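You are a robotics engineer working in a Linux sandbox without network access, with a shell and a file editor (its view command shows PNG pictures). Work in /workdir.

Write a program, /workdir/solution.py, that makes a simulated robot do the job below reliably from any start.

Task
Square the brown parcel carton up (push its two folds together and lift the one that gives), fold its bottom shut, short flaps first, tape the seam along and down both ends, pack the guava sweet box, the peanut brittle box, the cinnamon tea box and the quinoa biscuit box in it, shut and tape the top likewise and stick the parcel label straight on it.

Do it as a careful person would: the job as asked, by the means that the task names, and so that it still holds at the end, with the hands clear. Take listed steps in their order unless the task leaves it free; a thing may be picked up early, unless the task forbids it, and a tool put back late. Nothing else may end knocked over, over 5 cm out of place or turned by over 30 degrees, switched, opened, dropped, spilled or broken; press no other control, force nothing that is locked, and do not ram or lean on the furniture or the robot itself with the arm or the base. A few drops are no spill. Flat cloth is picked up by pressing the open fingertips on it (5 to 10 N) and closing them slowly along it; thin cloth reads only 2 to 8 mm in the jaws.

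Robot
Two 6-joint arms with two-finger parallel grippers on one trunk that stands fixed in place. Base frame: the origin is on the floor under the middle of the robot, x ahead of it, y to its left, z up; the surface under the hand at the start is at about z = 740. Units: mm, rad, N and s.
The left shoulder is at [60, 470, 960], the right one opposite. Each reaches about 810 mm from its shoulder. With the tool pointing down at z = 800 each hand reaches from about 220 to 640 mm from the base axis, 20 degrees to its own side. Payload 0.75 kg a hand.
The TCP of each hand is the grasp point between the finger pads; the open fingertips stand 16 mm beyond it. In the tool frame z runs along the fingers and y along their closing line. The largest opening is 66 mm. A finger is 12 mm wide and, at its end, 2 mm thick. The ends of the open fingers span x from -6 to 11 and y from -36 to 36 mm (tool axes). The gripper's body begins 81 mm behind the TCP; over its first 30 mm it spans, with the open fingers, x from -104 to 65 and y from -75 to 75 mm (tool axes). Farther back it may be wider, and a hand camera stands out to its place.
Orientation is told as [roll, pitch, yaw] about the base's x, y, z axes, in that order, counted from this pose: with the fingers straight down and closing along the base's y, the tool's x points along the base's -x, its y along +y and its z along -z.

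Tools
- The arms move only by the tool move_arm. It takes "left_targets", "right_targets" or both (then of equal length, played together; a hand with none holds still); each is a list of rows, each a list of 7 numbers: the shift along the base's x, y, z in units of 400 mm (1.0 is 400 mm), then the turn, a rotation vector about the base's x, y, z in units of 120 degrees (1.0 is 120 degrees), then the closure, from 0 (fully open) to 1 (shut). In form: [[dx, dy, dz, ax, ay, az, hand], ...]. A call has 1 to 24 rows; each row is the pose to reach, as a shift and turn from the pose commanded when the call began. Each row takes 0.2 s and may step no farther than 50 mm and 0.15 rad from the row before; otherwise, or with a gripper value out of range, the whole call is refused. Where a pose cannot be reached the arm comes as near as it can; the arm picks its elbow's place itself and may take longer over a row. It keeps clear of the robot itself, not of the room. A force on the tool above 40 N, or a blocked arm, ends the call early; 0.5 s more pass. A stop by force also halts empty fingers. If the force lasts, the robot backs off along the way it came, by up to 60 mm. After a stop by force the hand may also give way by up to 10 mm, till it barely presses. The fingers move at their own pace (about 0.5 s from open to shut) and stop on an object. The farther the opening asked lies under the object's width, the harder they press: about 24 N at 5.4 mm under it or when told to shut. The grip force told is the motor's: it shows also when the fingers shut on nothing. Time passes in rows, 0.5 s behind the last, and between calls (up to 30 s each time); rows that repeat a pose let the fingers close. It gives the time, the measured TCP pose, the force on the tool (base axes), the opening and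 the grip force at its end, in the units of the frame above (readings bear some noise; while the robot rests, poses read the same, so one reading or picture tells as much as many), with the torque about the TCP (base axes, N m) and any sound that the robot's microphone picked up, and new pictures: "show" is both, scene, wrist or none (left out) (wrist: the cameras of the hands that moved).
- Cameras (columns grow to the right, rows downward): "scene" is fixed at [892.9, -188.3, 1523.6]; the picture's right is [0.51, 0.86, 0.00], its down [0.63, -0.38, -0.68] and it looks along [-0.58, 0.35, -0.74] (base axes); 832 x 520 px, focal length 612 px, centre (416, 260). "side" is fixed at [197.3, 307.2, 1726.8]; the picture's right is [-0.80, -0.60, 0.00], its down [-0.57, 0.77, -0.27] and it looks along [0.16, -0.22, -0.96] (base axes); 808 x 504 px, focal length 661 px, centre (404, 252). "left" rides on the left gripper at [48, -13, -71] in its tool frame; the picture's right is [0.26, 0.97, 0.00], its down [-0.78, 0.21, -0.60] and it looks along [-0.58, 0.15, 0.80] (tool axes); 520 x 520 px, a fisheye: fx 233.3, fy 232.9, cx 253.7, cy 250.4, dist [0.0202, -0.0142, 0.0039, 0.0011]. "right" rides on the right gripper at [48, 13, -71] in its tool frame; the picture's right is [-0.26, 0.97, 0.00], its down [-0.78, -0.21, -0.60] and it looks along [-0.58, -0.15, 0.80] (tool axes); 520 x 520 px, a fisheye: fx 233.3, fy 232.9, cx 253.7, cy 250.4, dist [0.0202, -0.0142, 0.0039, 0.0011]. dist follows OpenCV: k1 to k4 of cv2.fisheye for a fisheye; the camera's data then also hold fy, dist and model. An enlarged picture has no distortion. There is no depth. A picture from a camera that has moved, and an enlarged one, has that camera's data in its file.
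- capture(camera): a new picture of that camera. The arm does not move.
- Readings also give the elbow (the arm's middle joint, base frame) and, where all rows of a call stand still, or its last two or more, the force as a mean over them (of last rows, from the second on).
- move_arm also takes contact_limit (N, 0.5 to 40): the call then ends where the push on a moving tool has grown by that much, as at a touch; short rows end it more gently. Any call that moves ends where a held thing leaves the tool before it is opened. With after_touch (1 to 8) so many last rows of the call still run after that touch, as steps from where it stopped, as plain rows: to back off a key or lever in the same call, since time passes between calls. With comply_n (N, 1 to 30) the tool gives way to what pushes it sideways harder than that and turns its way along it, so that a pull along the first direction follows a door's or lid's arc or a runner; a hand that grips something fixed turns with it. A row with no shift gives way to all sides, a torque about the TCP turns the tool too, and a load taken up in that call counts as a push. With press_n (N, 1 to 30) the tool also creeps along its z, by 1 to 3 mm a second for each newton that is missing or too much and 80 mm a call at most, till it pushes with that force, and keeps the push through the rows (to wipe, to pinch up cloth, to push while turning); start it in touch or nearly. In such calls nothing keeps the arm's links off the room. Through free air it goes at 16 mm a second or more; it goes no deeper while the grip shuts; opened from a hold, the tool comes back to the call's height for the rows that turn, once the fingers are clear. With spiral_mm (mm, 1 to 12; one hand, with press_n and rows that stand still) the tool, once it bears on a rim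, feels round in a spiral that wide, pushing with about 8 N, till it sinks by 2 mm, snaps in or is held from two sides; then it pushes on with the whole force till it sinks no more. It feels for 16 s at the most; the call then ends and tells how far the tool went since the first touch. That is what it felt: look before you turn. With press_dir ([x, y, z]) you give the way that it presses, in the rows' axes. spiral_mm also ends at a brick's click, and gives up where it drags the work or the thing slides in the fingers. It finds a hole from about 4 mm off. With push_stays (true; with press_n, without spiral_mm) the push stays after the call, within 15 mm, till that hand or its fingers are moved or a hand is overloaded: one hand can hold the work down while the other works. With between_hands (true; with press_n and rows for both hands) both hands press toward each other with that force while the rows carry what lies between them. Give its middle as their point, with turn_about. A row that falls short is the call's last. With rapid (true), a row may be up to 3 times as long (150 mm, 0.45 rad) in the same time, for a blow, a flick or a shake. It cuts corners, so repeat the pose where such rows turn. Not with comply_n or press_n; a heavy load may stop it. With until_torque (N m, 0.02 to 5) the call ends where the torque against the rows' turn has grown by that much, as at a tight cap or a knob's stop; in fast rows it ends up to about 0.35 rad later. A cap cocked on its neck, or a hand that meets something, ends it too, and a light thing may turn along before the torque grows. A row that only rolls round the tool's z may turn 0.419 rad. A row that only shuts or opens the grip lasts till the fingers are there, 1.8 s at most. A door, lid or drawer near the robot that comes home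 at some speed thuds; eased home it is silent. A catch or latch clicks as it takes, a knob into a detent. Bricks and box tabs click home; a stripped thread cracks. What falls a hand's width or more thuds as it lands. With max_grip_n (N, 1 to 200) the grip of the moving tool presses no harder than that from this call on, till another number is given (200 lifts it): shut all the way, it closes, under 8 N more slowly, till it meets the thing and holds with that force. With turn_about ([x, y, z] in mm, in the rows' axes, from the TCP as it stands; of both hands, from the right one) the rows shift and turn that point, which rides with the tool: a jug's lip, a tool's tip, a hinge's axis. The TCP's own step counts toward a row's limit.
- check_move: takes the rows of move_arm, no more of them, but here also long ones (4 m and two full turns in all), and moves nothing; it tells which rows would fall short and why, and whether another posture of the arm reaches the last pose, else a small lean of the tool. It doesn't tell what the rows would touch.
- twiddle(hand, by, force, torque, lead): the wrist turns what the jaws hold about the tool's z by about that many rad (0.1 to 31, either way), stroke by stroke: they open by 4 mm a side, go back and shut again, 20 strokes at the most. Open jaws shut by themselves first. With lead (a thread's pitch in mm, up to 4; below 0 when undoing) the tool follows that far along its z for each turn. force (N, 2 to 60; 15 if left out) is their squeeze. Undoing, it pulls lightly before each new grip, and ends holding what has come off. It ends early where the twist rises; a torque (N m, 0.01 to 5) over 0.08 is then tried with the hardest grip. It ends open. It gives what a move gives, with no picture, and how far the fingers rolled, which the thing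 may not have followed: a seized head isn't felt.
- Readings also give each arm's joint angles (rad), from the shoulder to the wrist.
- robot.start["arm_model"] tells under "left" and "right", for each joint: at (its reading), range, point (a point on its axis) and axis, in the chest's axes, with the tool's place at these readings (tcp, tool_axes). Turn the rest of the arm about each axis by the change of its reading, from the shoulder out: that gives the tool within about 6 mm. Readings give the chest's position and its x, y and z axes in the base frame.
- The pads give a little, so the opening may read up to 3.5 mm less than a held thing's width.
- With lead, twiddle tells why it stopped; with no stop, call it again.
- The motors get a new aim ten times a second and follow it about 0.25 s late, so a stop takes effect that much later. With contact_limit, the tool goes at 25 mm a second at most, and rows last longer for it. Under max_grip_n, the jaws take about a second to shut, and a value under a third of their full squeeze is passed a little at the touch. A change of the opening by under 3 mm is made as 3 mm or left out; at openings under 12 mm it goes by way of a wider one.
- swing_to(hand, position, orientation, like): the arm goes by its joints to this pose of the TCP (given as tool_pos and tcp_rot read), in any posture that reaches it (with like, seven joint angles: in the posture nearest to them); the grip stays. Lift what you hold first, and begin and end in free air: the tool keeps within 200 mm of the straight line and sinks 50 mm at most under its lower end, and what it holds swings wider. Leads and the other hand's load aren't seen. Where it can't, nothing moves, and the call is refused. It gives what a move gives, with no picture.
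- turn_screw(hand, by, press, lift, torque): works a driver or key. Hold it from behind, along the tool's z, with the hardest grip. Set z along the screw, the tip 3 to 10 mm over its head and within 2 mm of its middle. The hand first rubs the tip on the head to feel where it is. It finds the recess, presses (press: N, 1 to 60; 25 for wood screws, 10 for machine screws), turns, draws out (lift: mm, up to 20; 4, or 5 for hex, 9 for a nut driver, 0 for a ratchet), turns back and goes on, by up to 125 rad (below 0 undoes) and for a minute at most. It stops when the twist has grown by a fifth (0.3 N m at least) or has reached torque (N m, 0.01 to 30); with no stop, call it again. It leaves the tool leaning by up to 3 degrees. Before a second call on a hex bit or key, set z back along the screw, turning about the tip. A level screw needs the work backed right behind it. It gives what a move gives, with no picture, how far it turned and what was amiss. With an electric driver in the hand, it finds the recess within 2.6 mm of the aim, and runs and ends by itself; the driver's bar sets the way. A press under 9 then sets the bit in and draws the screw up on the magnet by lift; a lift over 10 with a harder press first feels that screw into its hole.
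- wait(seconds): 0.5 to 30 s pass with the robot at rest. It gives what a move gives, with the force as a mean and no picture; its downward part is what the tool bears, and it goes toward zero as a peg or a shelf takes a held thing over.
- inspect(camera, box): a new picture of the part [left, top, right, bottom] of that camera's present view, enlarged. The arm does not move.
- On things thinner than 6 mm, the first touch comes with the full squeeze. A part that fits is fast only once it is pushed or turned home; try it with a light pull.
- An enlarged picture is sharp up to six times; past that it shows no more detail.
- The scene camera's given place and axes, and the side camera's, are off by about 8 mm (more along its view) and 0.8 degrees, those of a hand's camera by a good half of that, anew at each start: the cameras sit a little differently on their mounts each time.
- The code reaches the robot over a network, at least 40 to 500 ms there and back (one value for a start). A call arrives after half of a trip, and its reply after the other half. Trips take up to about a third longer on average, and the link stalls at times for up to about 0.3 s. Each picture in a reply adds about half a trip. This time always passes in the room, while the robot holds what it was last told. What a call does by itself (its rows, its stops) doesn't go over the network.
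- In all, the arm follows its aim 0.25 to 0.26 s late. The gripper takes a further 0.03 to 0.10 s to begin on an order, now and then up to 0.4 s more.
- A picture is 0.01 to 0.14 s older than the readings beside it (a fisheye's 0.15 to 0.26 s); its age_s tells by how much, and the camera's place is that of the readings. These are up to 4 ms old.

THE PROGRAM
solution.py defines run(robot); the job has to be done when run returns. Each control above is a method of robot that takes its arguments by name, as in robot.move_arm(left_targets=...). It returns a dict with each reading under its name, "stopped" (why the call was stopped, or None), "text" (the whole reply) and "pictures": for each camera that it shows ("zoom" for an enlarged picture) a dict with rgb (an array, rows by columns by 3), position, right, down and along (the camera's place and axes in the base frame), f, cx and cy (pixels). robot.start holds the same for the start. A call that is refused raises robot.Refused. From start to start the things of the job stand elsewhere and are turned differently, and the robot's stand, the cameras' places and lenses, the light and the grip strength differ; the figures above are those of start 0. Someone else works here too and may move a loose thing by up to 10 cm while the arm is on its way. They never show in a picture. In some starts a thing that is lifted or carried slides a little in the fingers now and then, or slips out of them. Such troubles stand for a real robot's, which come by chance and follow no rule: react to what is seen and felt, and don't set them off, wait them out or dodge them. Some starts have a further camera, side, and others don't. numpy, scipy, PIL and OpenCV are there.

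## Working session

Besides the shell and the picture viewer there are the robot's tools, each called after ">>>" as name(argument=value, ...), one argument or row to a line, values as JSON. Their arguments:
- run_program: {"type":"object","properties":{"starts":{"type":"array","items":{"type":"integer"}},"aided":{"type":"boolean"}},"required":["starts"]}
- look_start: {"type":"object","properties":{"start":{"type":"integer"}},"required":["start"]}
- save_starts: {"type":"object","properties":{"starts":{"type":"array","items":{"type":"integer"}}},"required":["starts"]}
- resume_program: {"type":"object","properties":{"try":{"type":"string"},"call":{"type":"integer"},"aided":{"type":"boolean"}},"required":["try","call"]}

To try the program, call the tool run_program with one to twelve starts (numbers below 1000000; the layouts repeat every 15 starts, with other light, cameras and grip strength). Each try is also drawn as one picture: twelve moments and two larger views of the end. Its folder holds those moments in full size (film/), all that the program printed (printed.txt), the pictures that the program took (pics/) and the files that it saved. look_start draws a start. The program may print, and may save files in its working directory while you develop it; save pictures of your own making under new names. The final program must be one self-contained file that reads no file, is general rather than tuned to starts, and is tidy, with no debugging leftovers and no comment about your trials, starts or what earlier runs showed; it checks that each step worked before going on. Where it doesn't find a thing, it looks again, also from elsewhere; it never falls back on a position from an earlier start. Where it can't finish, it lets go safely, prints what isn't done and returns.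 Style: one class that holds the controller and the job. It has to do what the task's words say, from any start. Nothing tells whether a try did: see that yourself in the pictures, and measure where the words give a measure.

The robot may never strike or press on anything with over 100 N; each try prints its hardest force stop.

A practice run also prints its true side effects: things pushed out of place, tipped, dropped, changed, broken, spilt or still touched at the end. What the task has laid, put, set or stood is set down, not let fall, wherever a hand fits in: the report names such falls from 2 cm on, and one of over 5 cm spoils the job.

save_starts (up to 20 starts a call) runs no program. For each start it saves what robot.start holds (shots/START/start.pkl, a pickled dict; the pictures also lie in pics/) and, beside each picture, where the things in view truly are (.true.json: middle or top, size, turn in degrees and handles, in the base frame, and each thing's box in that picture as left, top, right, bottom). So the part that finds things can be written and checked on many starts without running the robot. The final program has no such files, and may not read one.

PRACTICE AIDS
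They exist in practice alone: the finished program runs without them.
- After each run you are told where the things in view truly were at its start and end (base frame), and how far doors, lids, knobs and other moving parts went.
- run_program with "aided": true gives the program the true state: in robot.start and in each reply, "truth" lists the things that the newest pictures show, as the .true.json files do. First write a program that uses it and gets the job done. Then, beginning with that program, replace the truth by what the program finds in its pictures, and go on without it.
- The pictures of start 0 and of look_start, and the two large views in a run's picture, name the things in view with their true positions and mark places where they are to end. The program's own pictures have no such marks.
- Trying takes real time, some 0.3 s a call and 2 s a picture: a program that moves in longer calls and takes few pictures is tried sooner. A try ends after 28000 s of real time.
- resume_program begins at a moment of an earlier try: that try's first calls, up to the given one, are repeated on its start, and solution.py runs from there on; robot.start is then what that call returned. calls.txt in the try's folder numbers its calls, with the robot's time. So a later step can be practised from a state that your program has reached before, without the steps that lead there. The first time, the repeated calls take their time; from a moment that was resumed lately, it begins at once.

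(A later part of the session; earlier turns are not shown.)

>>> run_program(
  starts=[91,92,93,94,95,96,97,98,99,100,101,102],
  aided=false,
)

```text
start 91: the program ran to its end; ended at 1639 s after 720 calls; force stops 0; side effects: none; picture: runs/098_start91/film.png
truly, at the start (base frame, mm): guava sweet box middle [366.0, 4.0, 768.0], turned -104.0 degrees; brown parcel carton inside top [406.0, 357.0, 818.0], turned -91.0 degrees; peanut brittle box middle [340.0, -105.0, 766.0], turned -104.0 degrees; cinnamon tea box middle [450.0, -17.0, 769.0], turned -104.0 degrees; quinoa biscuit box middle [424.0, -126.0, 767.0], turned -104.0 degrees; parcel label middle [562.0, 5.0, 815.0], turned -102.0 degrees; brown parcel carton left bottom flap middle [366.0, 393.0, 748.0], turned to 0.0 degrees (shut 90.0, open 0.0); brown parcel carton left wall middle [451.0, 392.0, 748.0], turned to 2.0 degrees (shut 90.0, open 0.0); brown parcel carton front bottom flap middle [362.0, 358.0, 742.0], turned to 0.0 degrees (shut 90.0, open 0.0); brown parcel carton left top flap middle [536.0, 391.0, 748.0], turned to 0.0 degrees (shut 90.0, open 0.0); brown parcel carton front top flap middle [539.0, 355.0, 742.0], turned to 0.0 degrees (shut 90.0, open 0.0); red tape gun middle [476.0, 631.0, 769.0], turned 8.0 degrees; brown parcel carton back bottom flap middle [360.0, 208.0, 751.0], turned to 0.0 degrees (shut 90.0, open 0.0); brown parcel carton back wall middle [449.0, 207.0, 751.0], turned to 178.0 degrees (shut 90.0, open 0.0); brown parcel carton right bottom flap middle [363.0, 173.0, 744.0], turned to -0.0 degrees (shut 90.0, open 0.0); brown parcel carton back top flap middle [537.0, 206.0, 751.0], turned to 0.0 degrees (shut 90.0, open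 0.0)
truly, at the end (base frame, mm): brown parcel carton middle [485.0, 240.0, 792.0], turned -104.0 degrees; guava sweet box middle [466.0, 303.0, 766.0], turned 69.0 degrees; brown parcel carton inside top [410.0, 258.0, 748.0], turned -104.0 degrees; peanut brittle box middle [436.0, 191.0, 765.0], turned 80.0 degrees; cinnamon tea box middle [385.0, 325.0, 767.0], turned -102.0 degrees; quinoa biscuit box middle [356.0, 209.0, 765.0], turned 72.0 degrees; parcel label middle [381.0, 263.0, 845.0], turned -14.0 degrees; brown parcel carton left top flap middle [429.0, 327.0, 839.0], turned to 90.0 degrees (shut 90.0, open 0.0); brown parcel carton back top flap middle [372.0, 262.0, 843.0], turned to 90.3 degrees (shut 90.0, open 0.0); brown parcel carton front top flap middle [448.0, 249.0, 843.0], turned to 90.2 degrees (shut 90.0, open 0.0); brown parcel carton back wall middle [334.0, 271.0, 792.0], turned to 92.3 degrees (shut 90.0, open 0.0); brown parcel carton left wall middle [436.0, 364.0, 792.0], turned to 87.7 degrees (shut 90.0, open 0.0); brown parcel carton right top flap middle [391.0, 184.0, 839.0], turned to 90.0 degrees (shut 90.0, open 0.0); brown parcel carton left bottom flap middle [429.0, 327.0, 745.0], turned to 89.7 degrees (shut 90.0, open 0.0); brown parcel carton back bottom flap middle [372.0, 262.0, 742.0], turned to 90.0 degrees (shut 90.0, open 0.0); brown parcel carton right wall middle [383.0, 147.0, 792.0], turned to 87.7 degrees (shut 90.0, open 0.0)
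truly, parts that move: brown parcel carton left bottom flap turns from 90 (shut) to 0 (open) degrees: 0 at the start, 0 to 144.5 on the way, 89.7 at the end; brown parcel carton left wall turns from 90 (shut) to 0 (open) degrees: 2 at the start, 2 to 135 on the way, 87.7 at the end; brown parcel carton front bottom flap turns from 90 (shut) to 0 (open) degrees: 0 at the start, -0.3 to 90.3 on the way, 90 at the end; brown parcel carton left top flap turns from 90 (shut) to 0 (open) degrees: 0 at the start, -0.5 to 132.4 on the way, 90 at the end; brown parcel carton front top flap turns from 90 (shut) to 0 (open) degrees: 0 at the start, -3.3 to 90.3 on the way, 90.2 at the end; brown parcel carton back bottom flap turns from 90 (shut) to 0 (open) degrees: 0 at the start, -4 to 90.3 on the way, 90 at the end; brown parcel carton back wall turns from 90 (shut) to 0 (open) degrees: 178 at the start, 45 to 178 on the way, 92.3 at the end; brown parcel carton right bottom flap turns from 90 (shut) to 0 (open) degrees: -0 at the start, -0.1 to 142.7 on the way, 89.7 at the end

start 92: the program ran to its end; ended at 1716 s after 733 calls; force stops 0; side effects: none; picture: runs/098_start92/film.png
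truly, at the start (base frame, mm): brown parcel carton middle [387.0, 307.0, 742.0], turned -94.0 degrees; guava sweet box middle [353.0, -47.0, 768.0], turned -91.0 degrees; brown parcel carton inside top [342.0, 310.0, 818.0], turned -94.0 degrees; peanut brittle box middle [352.0, -159.0, 766.0], turned -91.0 degrees; cinnamon tea box middle [439.0, -48.0, 769.0], turned -91.0 degrees; quinoa biscuit box middle [438.0, -160.0, 767.0], turned -91.0 degrees; parcel label middle [536.0, -28.0, 815.0], turned -91.0 degrees; goods board middle [395.0, -103.0, 744.0], turned -91.0 degrees; brown parcel carton right wall middle [375.0, 122.0, 744.0], turned to 2.0 degrees (shut 90.0, open 0.0); brown parcel carton right bottom flap middle [291.0, 128.0, 744.0], turned to -0.0 degrees (shut 90.0, open 0.0); brown parcel carton left wall middle [389.0, 342.0, 748.0], turned to 2.0 degrees (shut 90.0, open 0.0); brown parcel carton left bottom flap middle [304.0, 348.0, 748.0], turned to 0.0 degrees (shut 90.0, open 0.0); label feeder middle [562.0, -28.0, 777.0], turned -91.0 degrees; brown parcel carton back wall middle [378.0, 158.0, 751.0], turned to 178.0 degrees (shut 90.0, open 0.0); brown parcel carton front bottom flap middle [298.0, 313.0, 742.0], turned to 0.0 degrees (shut 90.0, open 0.0); brown parcel carton back bottom flap middle [289.0, 163.0, 751.0], turned to 0.0 degrees (shut 90.0, open 0.0)
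truly, at the end (base frame, mm): brown parcel carton middle [487.0, 248.0, 792.0], turned -101.0 degrees; guava sweet box middle [464.0, 314.0, 766.0], turned 73.0 degrees; brown parcel carton inside top [411.0, 263.0, 748.0], turned -101.0 degrees; peanut brittle box middle [439.0, 196.0, 765.0], turned 82.0 degrees; cinnamon tea box middle [383.0, 331.0, 767.0], turned -97.0 degrees; quinoa biscuit box middle [359.0, 213.0, 765.0], turned -102.0 degrees; parcel label middle [384.0, 270.0, 845.0], turned -11.0 degrees; brown parcel carton left top flap middle [426.0, 334.0, 839.0], turned to 90.0 degrees (shut 90.0, open 0.0); brown parcel carton back top flap middle [373.0, 268.0, 843.0], turned to 90.3 degrees (shut 90.0, open 0.0); brown parcel carton front top flap middle [449.0, 256.0, 843.0], turned to 90.2 degrees (shut 90.0, open 0.0); brown parcel carton back wall middle [335.0, 276.0, 792.0], turned to 91.1 degrees (shut 90.0, open 0.0); brown parcel carton left wall middle [432.0, 372.0, 792.0], turned to 89.0 degrees (shut 90.0, open 0.0); brown parcel carton right top flap middle [396.0, 190.0, 839.0], turned to 90.0 degrees (shut 90.0, open 0.0); brown parcel carton left bottom flap middle [426.0, 334.0, 745.0], turned to 89.7 degrees (shut 90.0, open 0.0); brown parcel carton back bottom flap middle [373.0, 268.0, 742.0], turned to 90.0 degrees (shut 90.0, open 0.0); brown parcel carton right wall middle [389.0, 152.0, 792.0], turned to 89.0 degrees (shut 90.0, open 0.0)
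truly, parts that move: brown parcel carton right wall turns from 90 (shut) to 0 (open) degrees: 2 at the start, 2 to 135 on the way, 89 at the end; brown parcel carton right bottom flap turns from 90 (shut) to 0 (open) degrees: -0 at the start, -0 to 140.9 on the way, 89.7 at the end; brown parcel carton left wall turns from 90 (shut) to 0 (open) degrees: 2 at the start, 2 to 135 on the way, 89 at the end; brown parcel carton left bottom flap turns from 90 (shut) to 0 (open) degrees: 0 at the start, 0 to 141.6 on the way, 89.7 at the end; brown parcel carton back wall turns from 90 (shut) to 0 (open) degrees: 178 at the start, 45 to 178 on the way, 91.1 at the end; brown parcel carton front bottom flap turns from 90 (shut) to 0 (open) degrees: 0 at the start, -0.4 to 90.3 on the way, 90 at the end; brown parcel carton back bottom flap turns from 90 (shut) to 0 (open) degrees: 0 at the start, -4.3 to 90.3 on the way, 90 at the end; brown parcel carton left top flap turns from 90 (shut) to 0 (open) degrees: 0 at the start, -0.6 to 132.5 on the way, 90 at the end

start 93: the program ran to its end; ended at 1605 s after 711 calls; force stops 0; side effects: none; picture: runs/098_start93/film.png
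truly, at the start (base frame, mm): brown parcel carton middle [495.0, 248.0, 742.0], turned -102.0 degrees; guava sweet box middle [401.0, -146.0, 768.0], turned -88.0 degrees; brown parcel carton inside top [451.0, 257.0, 818.0], turned -102.0 degrees; peanut brittle box middle [405.0, -258.0, 766.0], turned -88.0 degrees; cinnamon tea box middle [487.0, -143.0, 769.0], turned -88.0 degrees; quinoa biscuit box middle [491.0, -255.0, 767.0], turned -88.0 degrees; parcel label middle [618.0, -74.0, 815.0], turned -117.0 degrees; goods board middle [446.0, -201.0, 744.0], turned -88.0 degrees; brown parcel carton front bottom flap middle [408.0, 267.0, 742.0], turned to 0.0 degrees (shut 90.0, open 0.0); brown parcel carton left bottom flap middle [419.0, 300.0, 748.0], turned to 0.0 degrees (shut 90.0, open 0.0); brown parcel carton back bottom flap middle [376.0, 120.0, 751.0], turned to 0.0 degrees (shut 90.0, open 0.0); brown parcel carton right bottom flap middle [373.0, 85.0, 744.0], turned to -0.0 degrees (shut 90.0, open 0.0); brown parcel carton left wall middle [502.0, 282.0, 748.0], turned to 2.0 degrees (shut 90.0, open 0.0); brown parcel carton back wall middle [463.0, 102.0, 751.0], turned to 178.0 degrees (shut 90.0, open 0.0); brown parcel carton back top flap middle [550.0, 83.0, 751.0], turned to 0.0 degrees (shut 90.0, open 0.0); brown parcel carton left top flap middle [585.0, 265.0, 748.0], turned to 0.0 degrees (shut 90.0, open 0.0)
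truly, at the end (base frame, mm): brown parcel carton middle [483.0, 246.0, 792.0], turned -106.0 degrees; guava sweet box middle [464.0, 311.0, 766.0], turned 73.0 degrees; brown parcel carton inside top [409.0, 266.0, 748.0], turned -106.0 degrees; peanut brittle box middle [432.0, 201.0, 765.0], turned -99.0 degrees; cinnamon tea box middle [384.0, 333.0, 767.0], turned 74.0 degrees; quinoa biscuit box middle [350.0, 220.0, 765.0], turned -107.0 degrees; parcel label middle [380.0, 269.0, 845.0], turned 165.0 degrees; brown parcel carton back top flap middle [371.0, 272.0, 843.0], turned to 90.3 degrees (shut 90.0, open 0.0); brown parcel carton left top flap middle [429.0, 335.0, 839.0], turned to 90.0 degrees (shut 90.0, open 0.0); brown parcel carton front top flap middle [446.0, 256.0, 843.0], turned to 90.2 degrees (shut 90.0, open 0.0); brown parcel carton back wall middle [334.0, 282.0, 792.0], turned to 91.9 degrees (shut 90.0, open 0.0); brown parcel carton left wall middle [438.0, 372.0, 792.0], turned to 88.1 degrees (shut 90.0, open 0.0); brown parcel carton right top flap middle [388.0, 193.0, 839.0], turned to 90.0 degrees (shut 90.0, open 0.0); brown parcel carton left bottom flap middle [429.0, 335.0, 745.0], turned to 89.7 degrees (shut 90.0, open 0.0); brown parcel carton back bottom flap middle [371.0, 272.0, 742.0], turned to 90.0 degrees (shut 90.0, open 0.0); brown parcel carton right wall middle [379.0, 156.0, 792.0], turned to 88.1 degrees (shut 90.0, open 0.0)
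truly, parts that move: brown parcel carton front bottom flap turns from 90 (shut) to 0 (open) degrees: 0 at the start, 0 to 90.3 on the way, 90 at the end; brown parcel carton left bottom flap turns from 90 (shut) to 0 (open) degrees: 0 at the start, 0 to 142.4 on the way, 89.7 at the end; brown parcel carton back bottom flap turns from 90 (shut) to 0 (open) degrees: 0 at the start, -5.1 to 90.3 on the way, 90 at the end; brown parcel carton right bottom flap turns from 90 (shut) to 0 (open) degrees: -0 at the start, -0 to 140.9 on the way, 89.7 at the end; brown parcel carton left wall turns from 90 (shut) to 0 (open) degrees: 2 at the start, 2 to 135 on the way, 88.1 at the end; brown parcel carton back wall turns from 90 (shut) to 0 (open) degrees: 178 at the start, 45 to 178 on the way, 91.9 at the end; brown parcel carton back top flap turns from 90 (shut) to 0 (open) degrees: 0 at the start, -1.1 to 90.3 on the way, 90.3 at the end; brown parcel carton left top flap turns from 90 (shut) to 0 (open) degrees: 0 at the start, -0.4 to 132.5 on the way, 90 at the end

start 94: the program ran to its end; ended at 1654 s after 720 calls; force stops 0; side effects: none; picture: runs/098_start94/film.png
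truly, at the start (base frame, mm): guava sweet box middle [361.0, -20.0, 768.0], turned -84.0 degrees; brown parcel carton inside top [444.0, 338.0, 818.0], turned -109.0 degrees; peanut brittle box middle [372.0, -132.0, 766.0], turned -84.0 degrees; cinnamon tea box middle [446.0, -12.0, 769.0], turned -84.0 degrees; quinoa biscuit box middle [457.0, -123.0, 767.0], turned -84.0 degrees; parcel label middle [576.0, 3.0, 815.0], turned -82.0 degrees; brown parcel carton left bottom flap middle [417.0, 384.0, 748.0], turned to 0.0 degrees (shut 90.0, open 0.0); goods board middle [409.0, -72.0, 744.0], turned -84.0 degrees; brown parcel carton front bottom flap middle [402.0, 352.0, 742.0], turned to 0.0 degrees (shut 90.0, open 0.0); brown parcel carton left wall middle [497.0, 356.0, 748.0], turned to 2.0 degrees (shut 90.0, open 0.0); brown parcel carton left top flap middle [578.0, 328.0, 748.0], turned to 0.0 degrees (shut 90.0, open 0.0); brown parcel carton front top flap middle [570.0, 294.0, 742.0], turned to 0.0 degrees (shut 90.0, open 0.0); brown parcel carton back bottom flap middle [353.0, 210.0, 751.0], turned to 0.0 degrees (shut 90.0, open 0.0); red tape gun middle [501.0, 618.0, 769.0], turned 3.0 degrees; brown parcel carton back wall middle [437.0, 181.0, 751.0], turned to 178.0 degrees (shut 90.0, open 0.0); brown parcel carton right wall middle [425.0, 148.0, 744.0], turned to 2.0 degrees (shut 90.0, open 0.0)
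truly, at the end (base frame, mm): brown parcel carton middle [486.0, 241.0, 792.0], turned -104.0 degrees; guava sweet box middle [468.0, 309.0, 766.0], turned 74.0 degrees; brown parcel carton inside top [412.0, 259.0, 748.0], turned -104.0 degrees; peanut brittle box middle [438.0, 194.0, 765.0], turned -100.0 degrees; cinnamon tea box middle [386.0, 329.0, 767.0], turned 77.0 degrees; quinoa biscuit box middle [355.0, 211.0, 765.0], turned -105.0 degrees; parcel label middle [380.0, 266.0, 845.0], turned -14.0 degrees; brown parcel carton back top flap middle [373.0, 263.0, 843.0], turned to 90.3 degrees (shut 90.0, open 0.0); brown parcel carton left top flap middle [430.0, 328.0, 839.0], turned to 90.0 degrees (shut 90.0, open 0.0); brown parcel carton front top flap middle [449.0, 250.0, 843.0], turned to 90.2 degrees (shut 90.0, open 0.0); brown parcel carton back wall middle [336.0, 273.0, 792.0], turned to 91.9 degrees (shut 90.0, open 0.0); brown parcel carton left wall middle [438.0, 365.0, 792.0], turned to 88.1 degrees (shut 90.0, open 0.0); brown parcel carton right top flap middle [393.0, 185.0, 839.0], turned to 90.0 degrees (shut 90.0, open 0.0); brown parcel carton left bottom flap middle [430.0, 328.0, 745.0], turned to 89.7 degrees (shut 90.0, open 0.0); brown parcel carton back bottom flap middle [373.0, 263.0, 742.0], turned to 90.0 degrees (shut 90.0, open 0.0); brown parcel carton right wall middle [384.0, 148.0, 792.0], turned to 88.1 degrees (shut 90.0, open 0.0)
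truly, parts that move: brown parcel carton left bottom flap turns from 90 (shut) to 0 (open) degrees: 0 at the start, 0 to 142.7 on the way, 89.7 at the end; brown parcel carton front bottom flap turns from 90 (shut) to 0 (open) degrees: 0 at the start, -0.1 to 90.3 on the way, 90 at the end; brown parcel carton left wall turns from 90 (shut) to 0 (open) degrees: 2 at the start, 2 to 135 on the way, 88.1 at the end; brown parcel carton left top flap turns from 90 (shut) to 0 (open) degrees: 0 at the start, -0.3 to 132.5 on the way, 90 at the end; brown parcel carton front top flap turns from 90 (shut) to 0 (open) degrees: 0 at the start, -3 to 90.3 on the way, 90.2 at the end; brown parcel carton back bottom flap turns from 90 (shut) to 0 (open) degrees: 0 at the start, -5.4 to 90.3 on the way, 90 at the end; brown parcel carton back wall turns from 90 (shut) to 0 (open) degrees: 178 at the start, 45 to 178 on the way, 91.9 at the end; brown parcel carton right wall turns from 90 (shut) to 0 (open) degrees: 2 at the start, 2 to 135 on the way, 88.1 at the end

start 95: the program ran to its end; ended at 1788 s after 719 calls; force stops 0; side effects: none; picture: runs/098_start95/film.png
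truly, at the start (base frame, mm): brown parcel carton middle [430.0, 385.0, 742.0], turned -73.0 degrees; guava sweet box middle [405.0, -127.0, 768.0], turned 81.0 degrees; brown parcel carton inside top [388.0, 371.0, 818.0], turned -73.0 degrees; peanut brittle box middle [423.0, -16.0, 766.0], turned 81.0 degrees; cinnamon tea box middle [320.0, -113.0, 769.0], turned 81.0 degrees; quinoa biscuit box middle [338.0, -3.0, 767.0], turned 81.0 degrees; parcel label middle [544.0, 32.0, 815.0], turned -77.0 degrees; brown parcel carton left bottom flap middle [339.0, 393.0, 748.0], turned to 0.0 degrees (shut 90.0, open 0.0); brown parcel carton left wall middle [420.0, 418.0, 748.0], turned to 2.0 degrees (shut 90.0, open 0.0); brown parcel carton front bottom flap middle [345.0, 358.0, 742.0], turned to 0.0 degrees (shut 90.0, open 0.0); goods board middle [371.0, -65.0, 744.0], turned 81.0 degrees; brown parcel carton left top flap middle [501.0, 443.0, 748.0], turned to 0.0 degrees (shut 90.0, open 0.0); brown parcel carton front top flap middle [515.0, 411.0, 742.0], turned to 0.0 degrees (shut 90.0, open 0.0); red tape gun middle [442.0, 661.0, 769.0], turned 5.0 degrees; brown parcel carton back bottom flap middle [390.0, 215.0, 751.0], turned to 0.0 degrees (shut 90.0, open 0.0); brown parcel carton back wall middle [475.0, 241.0, 751.0], turned to 178.0 degrees (shut 90.0, open 0.0)
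truly, at the end (base frame, mm): brown parcel carton middle [487.0, 243.0, 792.0], turned -102.0 degrees; guava sweet box middle [465.0, 307.0, 766.0], turned -106.0 degrees; brown parcel carton inside top [412.0, 259.0, 748.0], turned -102.0 degrees; peanut brittle box middle [440.0, 198.0, 765.0], turned -99.0 degrees; cinnamon tea box middle [384.0, 326.0, 767.0], turned 82.0 degrees; quinoa biscuit box middle [357.0, 212.0, 765.0], turned 76.0 degrees; parcel label middle [385.0, 265.0, 845.0], turned -12.0 degrees; brown parcel carton left top flap middle [428.0, 330.0, 839.0], turned to 90.0 degrees (shut 90.0, open 0.0); brown parcel carton back top flap middle [374.0, 265.0, 843.0], turned to 90.3 degrees (shut 90.0, open 0.0); brown parcel carton front top flap middle [450.0, 251.0, 843.0], turned to 90.2 degrees (shut 90.0, open 0.0); brown parcel carton back wall middle [336.0, 273.0, 792.0], turned to 91.3 degrees (shut 90.0, open 0.0); brown parcel carton left wall middle [436.0, 367.0, 792.0], turned to 88.7 degrees (shut 90.0, open 0.0); brown parcel carton right top flap middle [395.0, 186.0, 839.0], turned to 90.0 degrees (shut 90.0, open 0.0); brown parcel carton left bottom flap middle [428.0, 330.0, 745.0], turned to 89.7 degrees (shut 90.0, open 0.0); brown parcel carton back bottom flap middle [374.0, 265.0, 742.0], turned to 90.0 degrees (shut 90.0, open 0.0); brown parcel carton right wall middle [388.0, 149.0, 792.0], turned to 88.7 degrees (shut 90.0, open 0.0)
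truly, parts that move: brown parcel carton left bottom flap turns from 90 (shut) to 0 (open) degrees: 0 at the start, -1.3 to 140.8 on the way, 89.7 at the end; brown parcel carton left wall turns from 90 (shut) to 0 (open) degrees: 2 at the start, 2 to 135 on the way, 88.7 at the end; brown parcel carton front bottom flap turns from 90 (shut) to 0 (open) degrees: 0 at the start, -0.7 to 90.3 on the way, 90 at the end; brown parcel carton left top flap turns from 90 (shut) to 0 (open) degrees: 0 at the start, -0.9 to 132.5 on the way, 90 at the end; brown parcel carton front top flap turns from 90 (shut) to 0 (open) degrees: 0 at the start, -3.8 to 90.3 on the way, 90.2 at the end; brown parcel carton back bottom flap turns from 90 (shut) to 0 (open) degrees: 0 at the start, -4.7 to 90.3 on the way, 90 at the end; brown parcel carton back wall turns from 90 (shut) to 0 (open) degrees: 178 at the start, 45 to 178 on the way, 91.3 at the end; brown parcel carton back top flap turns from 90 (shut) to 0 (open) degrees: 0 at the start, -1.4 to 90.3 on the way, 90.3 at the end

start 96: the program ran to its end; ended at 1671 s after 716 calls; force stops 0; side effects: none; picture: runs/098_start96/film.png
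truly, at the start (base frame, mm): guava sweet box middle [309.0, -248.0, 768.0], turned 11.0 degrees; brown parcel carton inside top [329.0, 296.0, 818.0], turned -59.0 degrees; peanut brittle box middle [419.0, -226.0, 766.0], turned 11.0 degrees; cinnamon tea box middle [293.0, -163.0, 769.0], turned 11.0 degrees; quinoa biscuit box middle [403.0, -142.0, 767.0], turned 11.0 degrees; parcel label middle [529.0, -77.0, 815.0], turned -90.0 degrees; goods board middle [356.0, -195.0, 744.0], turned 11.0 degrees; brown parcel carton back bottom flap middle [369.0, 145.0, 751.0], turned to 0.0 degrees (shut 90.0, open 0.0); label feeder middle [555.0, -77.0, 777.0], turned -90.0 degrees; brown parcel carton left wall middle [349.0, 349.0, 748.0], turned to 2.0 degrees (shut 90.0, open 0.0); brown parcel carton left top flap middle [421.0, 393.0, 748.0], turned to 0.0 degrees (shut 90.0, open 0.0); brown parcel carton front top flap middle [443.0, 365.0, 742.0], turned to 0.0 degrees (shut 90.0, open 0.0); brown parcel carton left bottom flap middle [276.0, 305.0, 748.0], turned to 0.0 degrees (shut 90.0, open 0.0); brown parcel carton front bottom flap middle [291.0, 273.0, 742.0], turned to 0.0 degrees (shut 90.0, open 0.0); brown parcel carton back wall middle [445.0, 191.0, 751.0], turned to 178.0 degrees (shut 90.0, open 0.0); brown parcel carton back top flap middle [521.0, 237.0, 751.0], turned to 0.0 degrees (shut 90.0, open 0.0)
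truly, at the end (base frame, mm): brown parcel carton middle [485.0, 240.0, 792.0], turned -103.0 degrees; guava sweet box middle [462.0, 307.0, 766.0], turned 75.0 degrees; brown parcel carton inside top [410.0, 257.0, 748.0], turned -103.0 degrees; peanut brittle box middle [433.0, 185.0, 765.0], turned -99.0 degrees; cinnamon tea box middle [384.0, 326.0, 767.0], turned 79.0 degrees; quinoa biscuit box middle [355.0, 209.0, 765.0], turned -107.0 degrees; parcel label middle [374.0, 264.0, 845.0], turned -12.0 degrees; brown parcel carton left top flap middle [426.0, 328.0, 839.0], turned to 90.0 degrees (shut 90.0, open 0.0); brown parcel carton back top flap middle [371.0, 263.0, 843.0], turned to 90.3 degrees (shut 90.0, open 0.0); brown parcel carton front top flap middle [447.0, 249.0, 843.0], turned to 90.2 degrees (shut 90.0, open 0.0); brown parcel carton back wall middle [334.0, 272.0, 792.0], turned to 91.0 degrees (shut 90.0, open 0.0); brown parcel carton left wall middle [434.0, 365.0, 792.0], turned to 89.0 degrees (shut 90.0, open 0.0); brown parcel carton right top flap middle [393.0, 184.0, 839.0], turned to 90.0 degrees (shut 90.0, open 0.0); brown parcel carton left bottom flap middle [426.0, 328.0, 745.0], turned to 89.7 degrees (shut 90.0, open 0.0); brown parcel carton back bottom flap middle [371.0, 263.0, 742.0], turned to 90.0 degrees (shut 90.0, open 0.0); brown parcel carton right wall middle [385.0, 147.0, 792.0], turned to 89.0 degrees (shut 90.0, open 0.0)
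truly, parts that move: brown parcel carton back bottom flap turns from 90 (shut) to 0 (open) degrees: 0 at the start, -4.8 to 90.3 on the way, 90 at the end; brown parcel carton left wall turns from 90 (shut) to 0 (open) degrees: 2 at the start, 2 to 135 on the way, 89 at the end; brown parcel carton left top flap turns from 90 (shut) to 0 (open) degrees: 0 at the start, -0.1 to 132.6 on the way, 90 at the end; brown parcel carton front top flap turns from 90 (shut) to 0 (open) degrees: 0 at the start, -3.9 to 90.3 on the way, 90.2 at the end; brown parcel carton left bottom flap turns from 90 (shut) to 0 (open) degrees: 0 at the start, 0 to 142.3 on the way, 89.7 at the end; brown parcel carton front bottom flap turns from 90 (shut) to 0 (open) degrees: 0 at the start, -0.2 to 90.3 on the way, 90 at the end; brown parcel carton back wall turns from 90 (shut) to 0 (open) degrees: 178 at the start, 45 to 178 on the way, 91 at the end; brown parcel carton back top flap turns from 90 (shut) to 0 (open) degrees: 0 at the start, -0.8 to 90.3 on the way, 90.3 at the end

start 97: the program ran to its end; ended at 1849 s after 821 calls; force stops 0; side effects: none; picture: runs/098_start97/film.png
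truly, at the start (base frame, mm): brown parcel carton middle [376.0, 266.0, 742.0], turned -52.0 degrees; guava sweet box middle [370.0, -262.0, 768.0], turned 72.0 degrees; brown parcel carton inside top [340.0, 238.0, 818.0], turned -52.0 degrees; peanut brittle box middle [404.0, -156.0, 766.0], turned 72.0 degrees; cinnamon tea box middle [288.0, -236.0, 769.0], turned 72.0 degrees; quinoa biscuit box middle [322.0, -130.0, 767.0], turned 72.0 degrees; parcel label middle [526.0, -71.0, 815.0], turned -81.0 degrees; brown parcel carton left wall middle [354.0, 293.0, 748.0], turned to 2.0 degrees (shut 90.0, open 0.0); brown parcel carton left top flap middle [420.0, 346.0, 748.0], turned to 0.0 degrees (shut 90.0, open 0.0); brown parcel carton left bottom flap middle [287.0, 241.0, 748.0], turned to 0.0 degrees (shut 90.0, open 0.0); brown parcel carton front top flap middle [445.0, 321.0, 742.0], turned to 0.0 degrees (shut 90.0, open 0.0); brown parcel carton front bottom flap middle [306.0, 211.0, 742.0], turned to 0.0 degrees (shut 90.0, open 0.0); brown parcel carton back wall middle [468.0, 148.0, 751.0], turned to 178.0 degrees (shut 90.0, open 0.0); brown parcel carton back top flap middle [538.0, 203.0, 751.0], turned to 0.0 degrees (shut 90.0, open 0.0); brown parcel carton back bottom flap middle [399.0, 93.0, 751.0], turned to 0.0 degrees (shut 90.0, open 0.0); goods board middle [346.0, -196.0, 744.0], turned 72.0 degrees
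truly, at the end (base frame, mm): brown parcel carton middle [490.0, 245.0, 792.0], turned -104.0 degrees; guava sweet box middle [470.0, 306.0, 766.0], turned 78.0 degrees; brown parcel carton inside top [415.0, 263.0, 748.0], turned -104.0 degrees; peanut brittle box middle [441.0, 200.0, 765.0], turned -100.0 degrees; cinnamon tea box middle [391.0, 330.0, 767.0], turned 78.0 degrees; quinoa biscuit box middle [362.0, 218.0, 765.0], turned -107.0 degrees; parcel label middle [392.0, 269.0, 845.0], turned -15.0 degrees; brown parcel carton back top flap middle [377.0, 270.0, 843.0], turned to 90.3 degrees (shut 90.0, open 0.0); brown parcel carton left top flap middle [433.0, 333.0, 839.0], turned to 90.0 degrees (shut 90.0, open 0.0); brown parcel carton back wall middle [340.0, 279.0, 792.0], turned to 91.2 degrees (shut 90.0, open 0.0); brown parcel carton front top flap middle [453.0, 254.0, 843.0], turned to 90.2 degrees (shut 90.0, open 0.0); brown parcel carton left wall middle [441.0, 371.0, 792.0], turned to 88.8 degrees (shut 90.0, open 0.0); brown parcel carton right top flap middle [397.0, 190.0, 839.0], turned to 90.0 degrees (shut 90.0, open 0.0); brown parcel carton left bottom flap middle [433.0, 333.0, 745.0], turned to 89.7 degrees (shut 90.0, open 0.0); brown parcel carton back bottom flap middle [377.0, 270.0, 742.0], turned to 90.0 degrees (shut 90.0, open 0.0); brown parcel carton right wall middle [388.0, 153.0, 792.0], turned to 88.8 degrees (shut 90.0, open 0.0)
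truly, parts that move: brown parcel carton left wall turns from 90 (shut) to 0 (open) degrees: 2 at the start, 2 to 135 on the way, 88.8 at the end; brown parcel carton left top flap turns from 90 (shut) to 0 (open) degrees: 0 at the start, -0.6 to 132.7 on the way, 90 at the end; brown parcel carton left bottom flap turns from 90 (shut) to 0 (open) degrees: 0 at the start, 0 to 142.7 on the way, 89.7 at the end; brown parcel carton front top flap turns from 90 (shut) to 0 (open) degrees: 0 at the start, -3.4 to 90.3 on the way, 90.2 at the end; brown parcel carton front bottom flap turns from 90 (shut) to 0 (open) degrees: 0 at the start, -1 to 90.3 on the way, 90 at the end; brown parcel carton back wall turns from 90 (shut) to 0 (open) degrees: 178 at the start, 45 to 178 on the way, 91.2 at the end; brown parcel carton back top flap turns from 90 (shut) to 0 (open) degrees: 0 at the start, -1.2 to 90.3 on the way, 90.3 at the end; brown parcel carton back bottom flap turns from 90 (shut) to 0 (open) degrees: 0 at the start, -4.3 to 90.3 on the way, 90 at the end

start 98: the program ran to its end; ended at 1607 s after 714 calls; force stops 0; side effects: none; picture: runs/098_start98/film.png
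truly, at the start (base frame, mm): guava sweet box middle [429.0, -81.0, 768.0], turned -111.0 degrees; brown parcel carton inside top [484.0, 291.0, 818.0], turned -120.0 degrees; peanut brittle box middle [389.0, -186.0, 766.0], turned -111.0 degrees; cinnamon tea box middle [509.0, -112.0, 769.0], turned -111.0 degrees; quinoa biscuit box middle [469.0, -217.0, 767.0], turned -111.0 degrees; parcel label middle [646.0, -82.0, 815.0], turned -88.0 degrees; brown parcel carton back bottom flap middle [371.0, 183.0, 751.0], turned to 0.0 degrees (shut 90.0, open 0.0); brown parcel carton right bottom flap middle [357.0, 151.0, 744.0], turned to -0.0 degrees (shut 90.0, open 0.0); brown parcel carton back wall middle [448.0, 139.0, 751.0], turned to 178.0 degrees (shut 90.0, open 0.0); brown parcel carton right wall middle [431.0, 108.0, 744.0], turned to 2.0 degrees (shut 90.0, open 0.0); brown parcel carton front bottom flap middle [446.0, 313.0, 742.0], turned to 0.0 degrees (shut 90.0, open 0.0); brown parcel carton left bottom flap middle [466.0, 342.0, 748.0], turned to 0.0 degrees (shut 90.0, open 0.0); brown parcel carton back top flap middle [526.0, 95.0, 751.0], turned to 0.0 degrees (shut 90.0, open 0.0); brown parcel carton left wall middle [540.0, 299.0, 748.0], turned to 2.0 degrees (shut 90.0, open 0.0); brown parcel carton right top flap middle [505.0, 66.0, 744.0], turned to -0.0 degrees (shut 90.0, open 0.0); brown parcel carton front top flap middle [600.0, 225.0, 742.0], turned to 0.0 degrees (shut 90.0, open 0.0)
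truly, at the end (base frame, mm): brown parcel carton middle [487.0, 241.0, 792.0], turned -101.0 degrees; guava sweet box middle [464.0, 305.0, 766.0], turned -106.0 degrees; brown parcel carton inside top [412.0, 256.0, 748.0], turned -101.0 degrees; peanut brittle box middle [440.0, 193.0, 765.0], turned 82.0 degrees; cinnamon tea box middle [384.0, 323.0, 767.0], turned -97.0 degrees; quinoa biscuit box middle [356.0, 210.0, 765.0], turned 77.0 degrees; parcel label middle [382.0, 263.0, 845.0], turned -11.0 degrees; brown parcel carton left top flap middle [426.0, 328.0, 839.0], turned to 90.0 degrees (shut 90.0, open 0.0); brown parcel carton back top flap middle [374.0, 264.0, 843.0], turned to 90.3 degrees (shut 90.0, open 0.0); brown parcel carton front top flap middle [450.0, 249.0, 843.0], turned to 90.2 degrees (shut 90.0, open 0.0); brown parcel carton back wall middle [336.0, 271.0, 792.0], turned to 90.2 degrees (shut 90.0, open 0.0); brown parcel carton left wall middle [434.0, 366.0, 792.0], turned to 89.8 degrees (shut 90.0, open 0.0); brown parcel carton right top flap middle [397.0, 184.0, 839.0], turned to 90.0 degrees (shut 90.0, open 0.0); brown parcel carton left bottom flap middle [426.0, 328.0, 745.0], turned to 89.7 degrees (shut 90.0, open 0.0); brown parcel carton back bottom flap middle [374.0, 264.0, 742.0], turned to 90.0 degrees (shut 90.0, open 0.0); brown parcel carton right wall middle [390.0, 146.0, 792.0], turned to 89.8 degrees (shut 90.0, open 0.0)
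truly, parts that move: brown parcel carton back bottom flap turns from 90 (shut) to 0 (open) degrees: 0 at the start, -5.3 to 90.3 on the way, 90 at the end; brown parcel carton right bottom flap turns from 90 (shut) to 0 (open) degrees: -0 at the start, -0 to 140.7 on the way, 89.7 at the end; brown parcel carton back wall turns from 90 (shut) to 0 (open) degrees: 178 at the start, 45 to 178 on the way, 90.2 at the end; brown parcel carton right wall turns from 90 (shut) to 0 (open) degrees: 2 at the start, 2 to 135 on the way, 89.8 at the end; brown parcel carton front bottom flap turns from 90 (shut) to 0 (open) degrees: 0 at the start, -0.3 to 90.3 on the way, 90 at the end; brown parcel carton left bottom flap turns from 90 (shut) to 0 (open) degrees: 0 at the start, 0 to 141.7 on the way, 89.7 at the end; brown parcel carton back top flap turns from 90 (shut) to 0 (open) degrees: 0 at the start, -1 to 90.3 on the way, 90.3 at the end; brown parcel carton left wall turns from 90 (shut) to 0 (open) degrees: 2 at the start, 2 to 135 on the way, 89.8 at the end

start 99: the program ran to its end; ended at 1718 s after 702 calls; force stops 0; side effects: none; picture: runs/098_start99/film.png
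truly, at the start (base frame, mm): guava sweet box middle [451.0, -200.0, 768.0], turned 86.0 degrees; brown parcel carton inside top [421.0, 256.0, 818.0], turned -86.0 degrees; peanut brittle box middle [459.0, -88.0, 766.0], turned 86.0 degrees; cinnamon tea box middle [365.0, -193.0, 769.0], turned 86.0 degrees; quinoa biscuit box middle [373.0, -82.0, 767.0], turned 86.0 degrees; parcel label middle [584.0, -69.0, 815.0], turned -90.0 degrees; goods board middle [412.0, -141.0, 744.0], turned 86.0 degrees; brown parcel carton front bottom flap middle [377.0, 253.0, 742.0], turned to 0.0 degrees (shut 90.0, open 0.0); brown parcel carton left bottom flap middle [379.0, 288.0, 748.0], turned to 0.0 degrees (shut 90.0, open 0.0); brown parcel carton back bottom flap middle [387.0, 103.0, 751.0], turned to 0.0 degrees (shut 90.0, open 0.0); brown parcel carton left wall middle [464.0, 294.0, 748.0], turned to 2.0 degrees (shut 90.0, open 0.0); brown parcel carton right bottom flap middle [394.0, 69.0, 744.0], turned to -0.0 degrees (shut 90.0, open 0.0); brown parcel carton back wall middle [476.0, 109.0, 751.0], turned to 178.0 degrees (shut 90.0, open 0.0); label feeder middle [610.0, -68.0, 777.0], turned -90.0 degrees; brown parcel carton right wall middle [479.0, 74.0, 744.0], turned to 2.0 degrees (shut 90.0, open 0.0); brown parcel carton left top flap middle [548.0, 300.0, 748.0], turned to 0.0 degrees (shut 90.0, open 0.0)
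truly, at the end (base frame, mm): brown parcel carton middle [484.0, 239.0, 792.0], turned -104.0 degrees; guava sweet box middle [464.0, 305.0, 766.0], turned 73.0 degrees; brown parcel carton inside top [410.0, 257.0, 748.0], turned -104.0 degrees; peanut brittle box middle [435.0, 195.0, 765.0], turned -100.0 degrees; cinnamon tea box middle [385.0, 325.0, 767.0], turned 77.0 degrees; quinoa biscuit box middle [356.0, 209.0, 765.0], turned 76.0 degrees; parcel label middle [381.0, 261.0, 845.0], turned -14.0 degrees; brown parcel carton left top flap middle [428.0, 327.0, 839.0], turned to 90.0 degrees (shut 90.0, open 0.0); brown parcel carton back top flap middle [371.0, 263.0, 843.0], turned to 90.3 degrees (shut 90.0, open 0.0); brown parcel carton front top flap middle [447.0, 248.0, 843.0], turned to 90.2 degrees (shut 90.0, open 0.0); brown parcel carton back wall middle [334.0, 272.0, 792.0], turned to 91.6 degrees (shut 90.0, open 0.0); brown parcel carton left wall middle [436.0, 364.0, 792.0], turned to 88.4 degrees (shut 90.0, open 0.0); brown parcel carton right top flap middle [391.0, 184.0, 839.0], turned to 90.0 degrees (shut 90.0, open 0.0); brown parcel carton left bottom flap middle [428.0, 327.0, 745.0], turned to 89.7 degrees (shut 90.0, open 0.0); brown parcel carton back bottom flap middle [371.0, 263.0, 742.0], turned to 90.0 degrees (shut 90.0, open 0.0); brown parcel carton right wall middle [382.0, 147.0, 792.0], turned to 88.4 degrees (shut 90.0, open 0.0)
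truly, parts that move: brown parcel carton front bottom flap turns from 90 (shut) to 0 (open) degrees: 0 at the start, 0 to 90.3 on the way, 90 at the end; brown parcel carton left bottom flap turns from 90 (shut) to 0 (open) degrees: 0 at the start, 0 to 143.4 on the way, 89.7 at the end; brown parcel carton back bottom flap turns from 90 (shut) to 0 (open) degrees: 0 at the start, -5.3 to 90.3 on the way, 90 at the end; brown parcel carton left wall turns from 90 (shut) to 0 (open) degrees: 2 at the start, 2 to 135 on the way, 88.4 at the end; brown parcel carton right bottom flap turns from 90 (shut) to 0 (open) degrees: -0 at the start, -0 to 141.9 on the way, 89.7 at the end; brown parcel carton back wall turns from 90 (shut) to 0 (open) degrees: 178 at the start, 45 to 178 on the way, 91.6 at the end; brown parcel carton right wall turns from 90 (shut) to 0 (open) degrees: 2 at the start, 2 to 135 on the way, 88.4 at the end; brown parcel carton left top flap turns from 90 (shut) to 0 (open) degrees: 0 at the start, -0.6 to 132.5 on the way, 90 at the end

start 100: the program ran to its end; ended at 1674 s after 699 calls; force stops 0; side effects: none; picture: runs/098_start100/film.png
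truly, at the start (base frame, mm): brown parcel carton middle [543.0, 304.0, 742.0], turned -96.0 degrees; guava sweet box middle [415.0, -50.0, 768.0], turned -85.0 degrees; brown parcel carton inside top [498.0, 308.0, 818.0], turned -96.0 degrees; peanut brittle box middle [425.0, -162.0, 766.0], turned -85.0 degrees; cinnamon tea box middle [501.0, -43.0, 769.0], turned -85.0 degrees; quinoa biscuit box middle [510.0, -154.0, 767.0], turned -85.0 degrees; parcel label middle [624.0, -91.0, 815.0], turned -73.0 degrees; brown parcel carton back bottom flap middle [439.0, 164.0, 751.0], turned to 0.0 degrees (shut 90.0, open 0.0); brown parcel carton right bottom flap middle [440.0, 128.0, 744.0], turned to -0.0 degrees (shut 90.0, open 0.0); brown parcel carton front bottom flap middle [454.0, 313.0, 742.0], turned to 0.0 degrees (shut 90.0, open 0.0); brown parcel carton left bottom flap middle [462.0, 347.0, 748.0], turned to 0.0 degrees (shut 90.0, open 0.0); goods board middle [463.0, -102.0, 744.0], turned -85.0 degrees; brown parcel carton back wall middle [528.0, 155.0, 751.0], turned to 178.0 degrees (shut 90.0, open 0.0); brown parcel carton left wall middle [546.0, 339.0, 748.0], turned to 2.0 degrees (shut 90.0, open 0.0); brown parcel carton back top flap middle [616.0, 146.0, 751.0], turned to 0.0 degrees (shut 90.0, open 0.0); brown parcel carton front top flap middle [631.0, 295.0, 742.0], turned to 0.0 degrees (shut 90.0, open 0.0)
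truly, at the end (base frame, mm): brown parcel carton middle [488.0, 242.0, 792.0], turned -102.0 degrees; guava sweet box middle [468.0, 311.0, 766.0], turned 78.0 degrees; peanut brittle box middle [440.0, 193.0, 765.0], turned -96.0 degrees; cinnamon tea box middle [382.0, 326.0, 767.0], turned 79.0 degrees; quinoa biscuit box middle [358.0, 210.0, 765.0], turned 75.0 degrees; parcel label middle [382.0, 267.0, 845.0], turned -12.0 degrees; brown parcel carton left top flap middle [429.0, 328.0, 839.0], turned to 90.0 degrees (shut 90.0, open 0.0); brown parcel carton back top flap middle [374.0, 262.0, 843.0], turned to 90.3 degrees (shut 90.0, open 0.0); brown parcel carton front top flap middle [450.0, 250.0, 843.0], turned to 90.2 degrees (shut 90.0, open 0.0); brown parcel carton back wall middle [337.0, 271.0, 792.0], turned to 91.5 degrees (shut 90.0, open 0.0); brown parcel carton left wall middle [436.0, 365.0, 792.0], turned to 88.5 degrees (shut 90.0, open 0.0); brown parcel carton right top flap middle [396.0, 184.0, 839.0], turned to 90.0 degrees (shut 90.0, open 0.0); brown parcel carton left bottom flap middle [429.0, 328.0, 745.0], turned to 89.7 degrees (shut 90.0, open 0.0); brown parcel carton back bottom flap middle [374.0, 262.0, 742.0], turned to 90.0 degrees (shut 90.0, open 0.0); brown parcel carton right wall middle [388.0, 147.0, 792.0], turned to 88.5 degrees (shut 90.0, open 0.0); brown parcel carton front bottom flap middle [450.0, 250.0, 742.0], turned to 90.0 degrees (shut 90.0, open 0.0)
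truly, parts that move: brown parcel carton back bottom flap turns from 90 (shut) to 0 (open) degrees: 0 at the start, -4.2 to 90.3 on the way, 90 at the end; brown parcel carton right bottom flap turns from 90 (shut) to 0 (open) degrees: -0 at the start, -0.1 to 140.2 on the way, 89.7 at the end; brown parcel carton front bottom flap turns from 90 (shut) to 0 (open) degrees: 0 at the start, 0 to 90.3 on the way, 90 at the end; brown parcel carton left bottom flap turns from 90 (shut) to 0 (open) degrees: 0 at the start, 0 to 141.4 on the way, 89.7 at the end; brown parcel carton back wall turns from 90 (shut) to 0 (open) degrees: 178 at the start, 45 to 178 on the way, 91.5 at the end; brown parcel carton left wall turns from 90 (shut) to 0 (open) degrees: 2 at the start, 2 to 135 on the way, 88.5 at the end; brown parcel carton back top flap turns from 90 (shut) to 0 (open) degrees: 0 at the start, -1.1 to 90.3 on the way, 90.3 at the end; brown parcel carton front top flap turns from 90 (shut) to 0 (open) degrees: 0 at the start, -4.2 to 90.3 on the way, 90.2 at the end

start 101: the program ran to its end; ended at 1763 s after 712 calls; force stops 0; side effects: none; picture: runs/098_start101/film.png
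truly, at the start (base frame, mm): brown parcel carton middle [372.0, 294.0, 742.0], turned -88.0 degrees; guava sweet box middle [328.0, -54.0, 768.0], turned -89.0 degrees; brown parcel carton inside top [328.0, 292.0, 818.0], turned -88.0 degrees; peanut brittle box middle [331.0, -166.0, 766.0], turned -89.0 degrees; cinnamon tea box middle [414.0, -52.0, 769.0], turned -89.0 degrees; quinoa biscuit box middle [417.0, -164.0, 767.0], turned -89.0 degrees; parcel label middle [533.0, -31.0, 815.0], turned -110.0 degrees; brown parcel carton left top flap middle [456.0, 332.0, 748.0], turned to 0.0 degrees (shut 90.0, open 0.0); brown parcel carton left wall middle [371.0, 329.0, 748.0], turned to 2.0 degrees (shut 90.0, open 0.0); brown parcel carton front top flap middle [461.0, 297.0, 742.0], turned to 0.0 degrees (shut 90.0, open 0.0); brown parcel carton left bottom flap middle [286.0, 326.0, 748.0], turned to 0.0 degrees (shut 90.0, open 0.0); brown parcel carton front bottom flap middle [283.0, 291.0, 742.0], turned to 0.0 degrees (shut 90.0, open 0.0); red tape gun middle [458.0, 601.0, 769.0], turned -14.0 degrees; goods board middle [373.0, -109.0, 744.0], turned -89.0 degrees; brown parcel carton back top flap middle [466.0, 147.0, 751.0], turned to 0.0 degrees (shut 90.0, open 0.0); brown parcel carton back wall middle [378.0, 144.0, 751.0], turned to 178.0 degrees (shut 90.0, open 0.0)
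truly, at the end (base frame, mm): brown parcel carton middle [486.0, 242.0, 792.0], turned -101.0 degrees; guava sweet box middle [467.0, 307.0, 766.0], turned 77.0 degrees; brown parcel carton inside top [411.0, 257.0, 748.0], turned -101.0 degrees; peanut brittle box middle [438.0, 190.0, 765.0], turned -95.0 degrees; cinnamon tea box middle [383.0, 319.0, 767.0], turned -99.0 degrees; quinoa biscuit box middle [357.0, 211.0, 765.0], turned -104.0 degrees; parcel label middle [383.0, 261.0, 845.0], turned -10.0 degrees; brown parcel carton left top flap middle [425.0, 328.0, 839.0], turned to 90.0 degrees (shut 90.0, open 0.0); brown parcel carton back top flap middle [372.0, 262.0, 843.0], turned to 90.3 degrees (shut 90.0, open 0.0); brown parcel carton front top flap middle [448.0, 250.0, 843.0], turned to 90.2 degrees (shut 90.0, open 0.0); brown parcel carton back wall middle [335.0, 269.0, 792.0], turned to 91.1 degrees (shut 90.0, open 0.0); brown parcel carton left wall middle [432.0, 366.0, 792.0], turned to 88.9 degrees (shut 90.0, open 0.0); brown parcel carton right top flap middle [395.0, 184.0, 839.0], turned to 90.0 degrees (shut 90.0, open 0.0); brown parcel carton left bottom flap middle [425.0, 328.0, 745.0], turned to 89.7 degrees (shut 90.0, open 0.0); brown parcel carton back bottom flap middle [372.0, 262.0, 742.0], turned to 90.0 degrees (shut 90.0, open 0.0); brown parcel carton right wall middle [389.0, 146.0, 792.0], turned to 88.9 degrees (shut 90.0, open 0.0)
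truly, parts that move: brown parcel carton left top flap turns from 90 (shut) to 0 (open) degrees: 0 at the start, -0.1 to 132.7 on the way, 90 at the end; brown parcel carton left wall turns from 90 (shut) to 0 (open) degrees: 2 at the start, 2 to 135 on the way, 88.9 at the end; brown parcel carton front top flap turns from 90 (shut) to 0 (open) degrees: 0 at the start, -3.6 to 90.3 on the way, 90.2 at the end; brown parcel carton left bottom flap turns from 90 (shut) to 0 (open) degrees: 0 at the start, 0 to 141.5 on the way, 89.7 at the end; brown parcel carton front bottom flap turns from 90 (shut) to 0 (open) degrees: 0 at the start, -0.5 to 90.3 on the way, 90 at the end; brown parcel carton back top flap turns from 90 (shut) to 0 (open) degrees: 0 at the start, -0.8 to 90.3 on the way, 90.3 at the end; brown parcel carton back wall turns from 90 (shut) to 0 (open) degrees: 178 at the start, 45 to 178 on the way, 91.1 at the end; brown parcel carton back bottom flap turns from 90 (shut) to 0 (open) degrees: 0 at the start, -5.2 to 90.3 on the way, 90 at the end

start 102: the program ran to its end; ended at 1720 s after 726 calls; force stops 0; side effects: none; picture: runs/098_start102/film.png
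truly, at the start (base frame, mm): brown parcel carton middle [528.0, 316.0, 742.0], turned -97.0 degrees; guava sweet box middle [505.0, -161.0, 768.0], turned 104.0 degrees; brown parcel carton inside top [484.0, 322.0, 818.0], turned -97.0 degrees; peanut brittle box middle [478.0, -52.0, 766.0], turned 104.0 degrees; cinnamon tea box middle [421.0, -181.0, 769.0], turned 104.0 degrees; quinoa biscuit box middle [395.0, -72.0, 767.0], turned 104.0 degrees; parcel label middle [650.0, -76.0, 815.0], turned -75.0 degrees; brown parcel carton back bottom flap middle [421.0, 179.0, 751.0], turned to 0.0 degrees (shut 90.0, open 0.0); brown parcel carton front bottom flap middle [440.0, 327.0, 742.0], turned to 0.0 degrees (shut 90.0, open 0.0); brown parcel carton left bottom flap middle [448.0, 362.0, 748.0], turned to 0.0 degrees (shut 90.0, open 0.0); brown parcel carton back wall middle [509.0, 168.0, 751.0], turned to 178.0 degrees (shut 90.0, open 0.0); goods board middle [450.0, -116.0, 744.0], turned 104.0 degrees; brown parcel carton left wall middle [533.0, 351.0, 748.0], turned to 2.0 degrees (shut 90.0, open 0.0); brown parcel carton back top flap middle [598.0, 156.0, 751.0], turned to 0.0 degrees (shut 90.0, open 0.0); brown parcel carton front top flap middle [616.0, 305.0, 742.0], turned to 0.0 degrees (shut 90.0, open 0.0); brown parcel carton left top flap middle [617.0, 340.0, 748.0], turned to 0.0 degrees (shut 90.0, open 0.0)
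truly, at the end (base frame, mm): brown parcel carton middle [490.0, 243.0, 792.0], turned -103.0 degrees; guava sweet box middle [470.0, 303.0, 766.0], turned -104.0 degrees; peanut brittle box middle [444.0, 199.0, 765.0], turned -99.0 degrees; cinnamon tea box middle [386.0, 332.0, 767.0], turned -103.0 degrees; quinoa biscuit box middle [360.0, 209.0, 765.0], turned 75.0 degrees; parcel label middle [381.0, 264.0, 845.0], turned -14.0 degrees; brown parcel carton back top flap middle [376.0, 264.0, 843.0], turned to 90.3 degrees (shut 90.0, open 0.0); brown parcel carton left top flap middle [433.0, 329.0, 839.0], turned to 90.0 degrees (shut 90.0, open 0.0); brown parcel carton front top flap middle [452.0, 252.0, 843.0], turned to 90.2 degrees (shut 90.0, open 0.0); brown parcel carton back wall middle [339.0, 273.0, 792.0], turned to 92.3 degrees (shut 90.0, open 0.0); brown parcel carton left wall middle [440.0, 367.0, 792.0], turned to 87.7 degrees (shut 90.0, open 0.0); brown parcel carton right top flap middle [396.0, 187.0, 839.0], turned to 90.0 degrees (shut 90.0, open 0.0); brown parcel carton left bottom flap middle [433.0, 329.0, 745.0], turned to 89.7 degrees (shut 90.0, open 0.0); brown parcel carton back bottom flap middle [376.0, 264.0, 742.0], turned to 90.0 degrees (shut 90.0, open 0.0); brown parcel carton right wall middle [388.0, 149.0, 792.0], turned to 87.7 degrees (shut 90.0, open 0.0); brown parcel carton front bottom flap middle [452.0, 252.0, 742.0], turned to 90.0 degrees (shut 90.0, open 0.0)
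truly, parts that move: brown parcel carton back bottom flap turns from 90 (shut) to 0 (open) degrees: 0 at the start, -3.5 to 90.3 on the way, 90 at the end; brown parcel carton front bottom flap turns from 90 (shut) to 0 (open) degrees: 0 at the start, 0 to 90.3 on the way, 90 at the end; brown parcel carton left bottom flap turns from 90 (shut) to 0 (open) degrees: 0 at the start, 0 to 142.2 on the way, 89.7 at the end; brown parcel carton back wall turns from 90 (shut) to 0 (open) degrees: 178 at the start, 45 to 178 on the way, 92.3 at the end; brown parcel carton left wall turns from 90 (shut) to 0 (open) degrees: 2 at the start, 2 to 135 on the way, 87.7 at the end; brown parcel carton back top flap turns from 90 (shut) to 0 (open) degrees: 0 at the start, -1.5 to 90.3 on the way, 90.3 at the end; brown parcel carton front top flap turns from 90 (shut) to 0 (open) degrees: 0 at the start, -2.9 to 90.3 on the way, 90.2 at the end; brown parcel carton left top flap turns from 90 (shut) to 0 (open) degrees: 0 at the start, -0.3 to 132.5 on the way, 90 at the end
```

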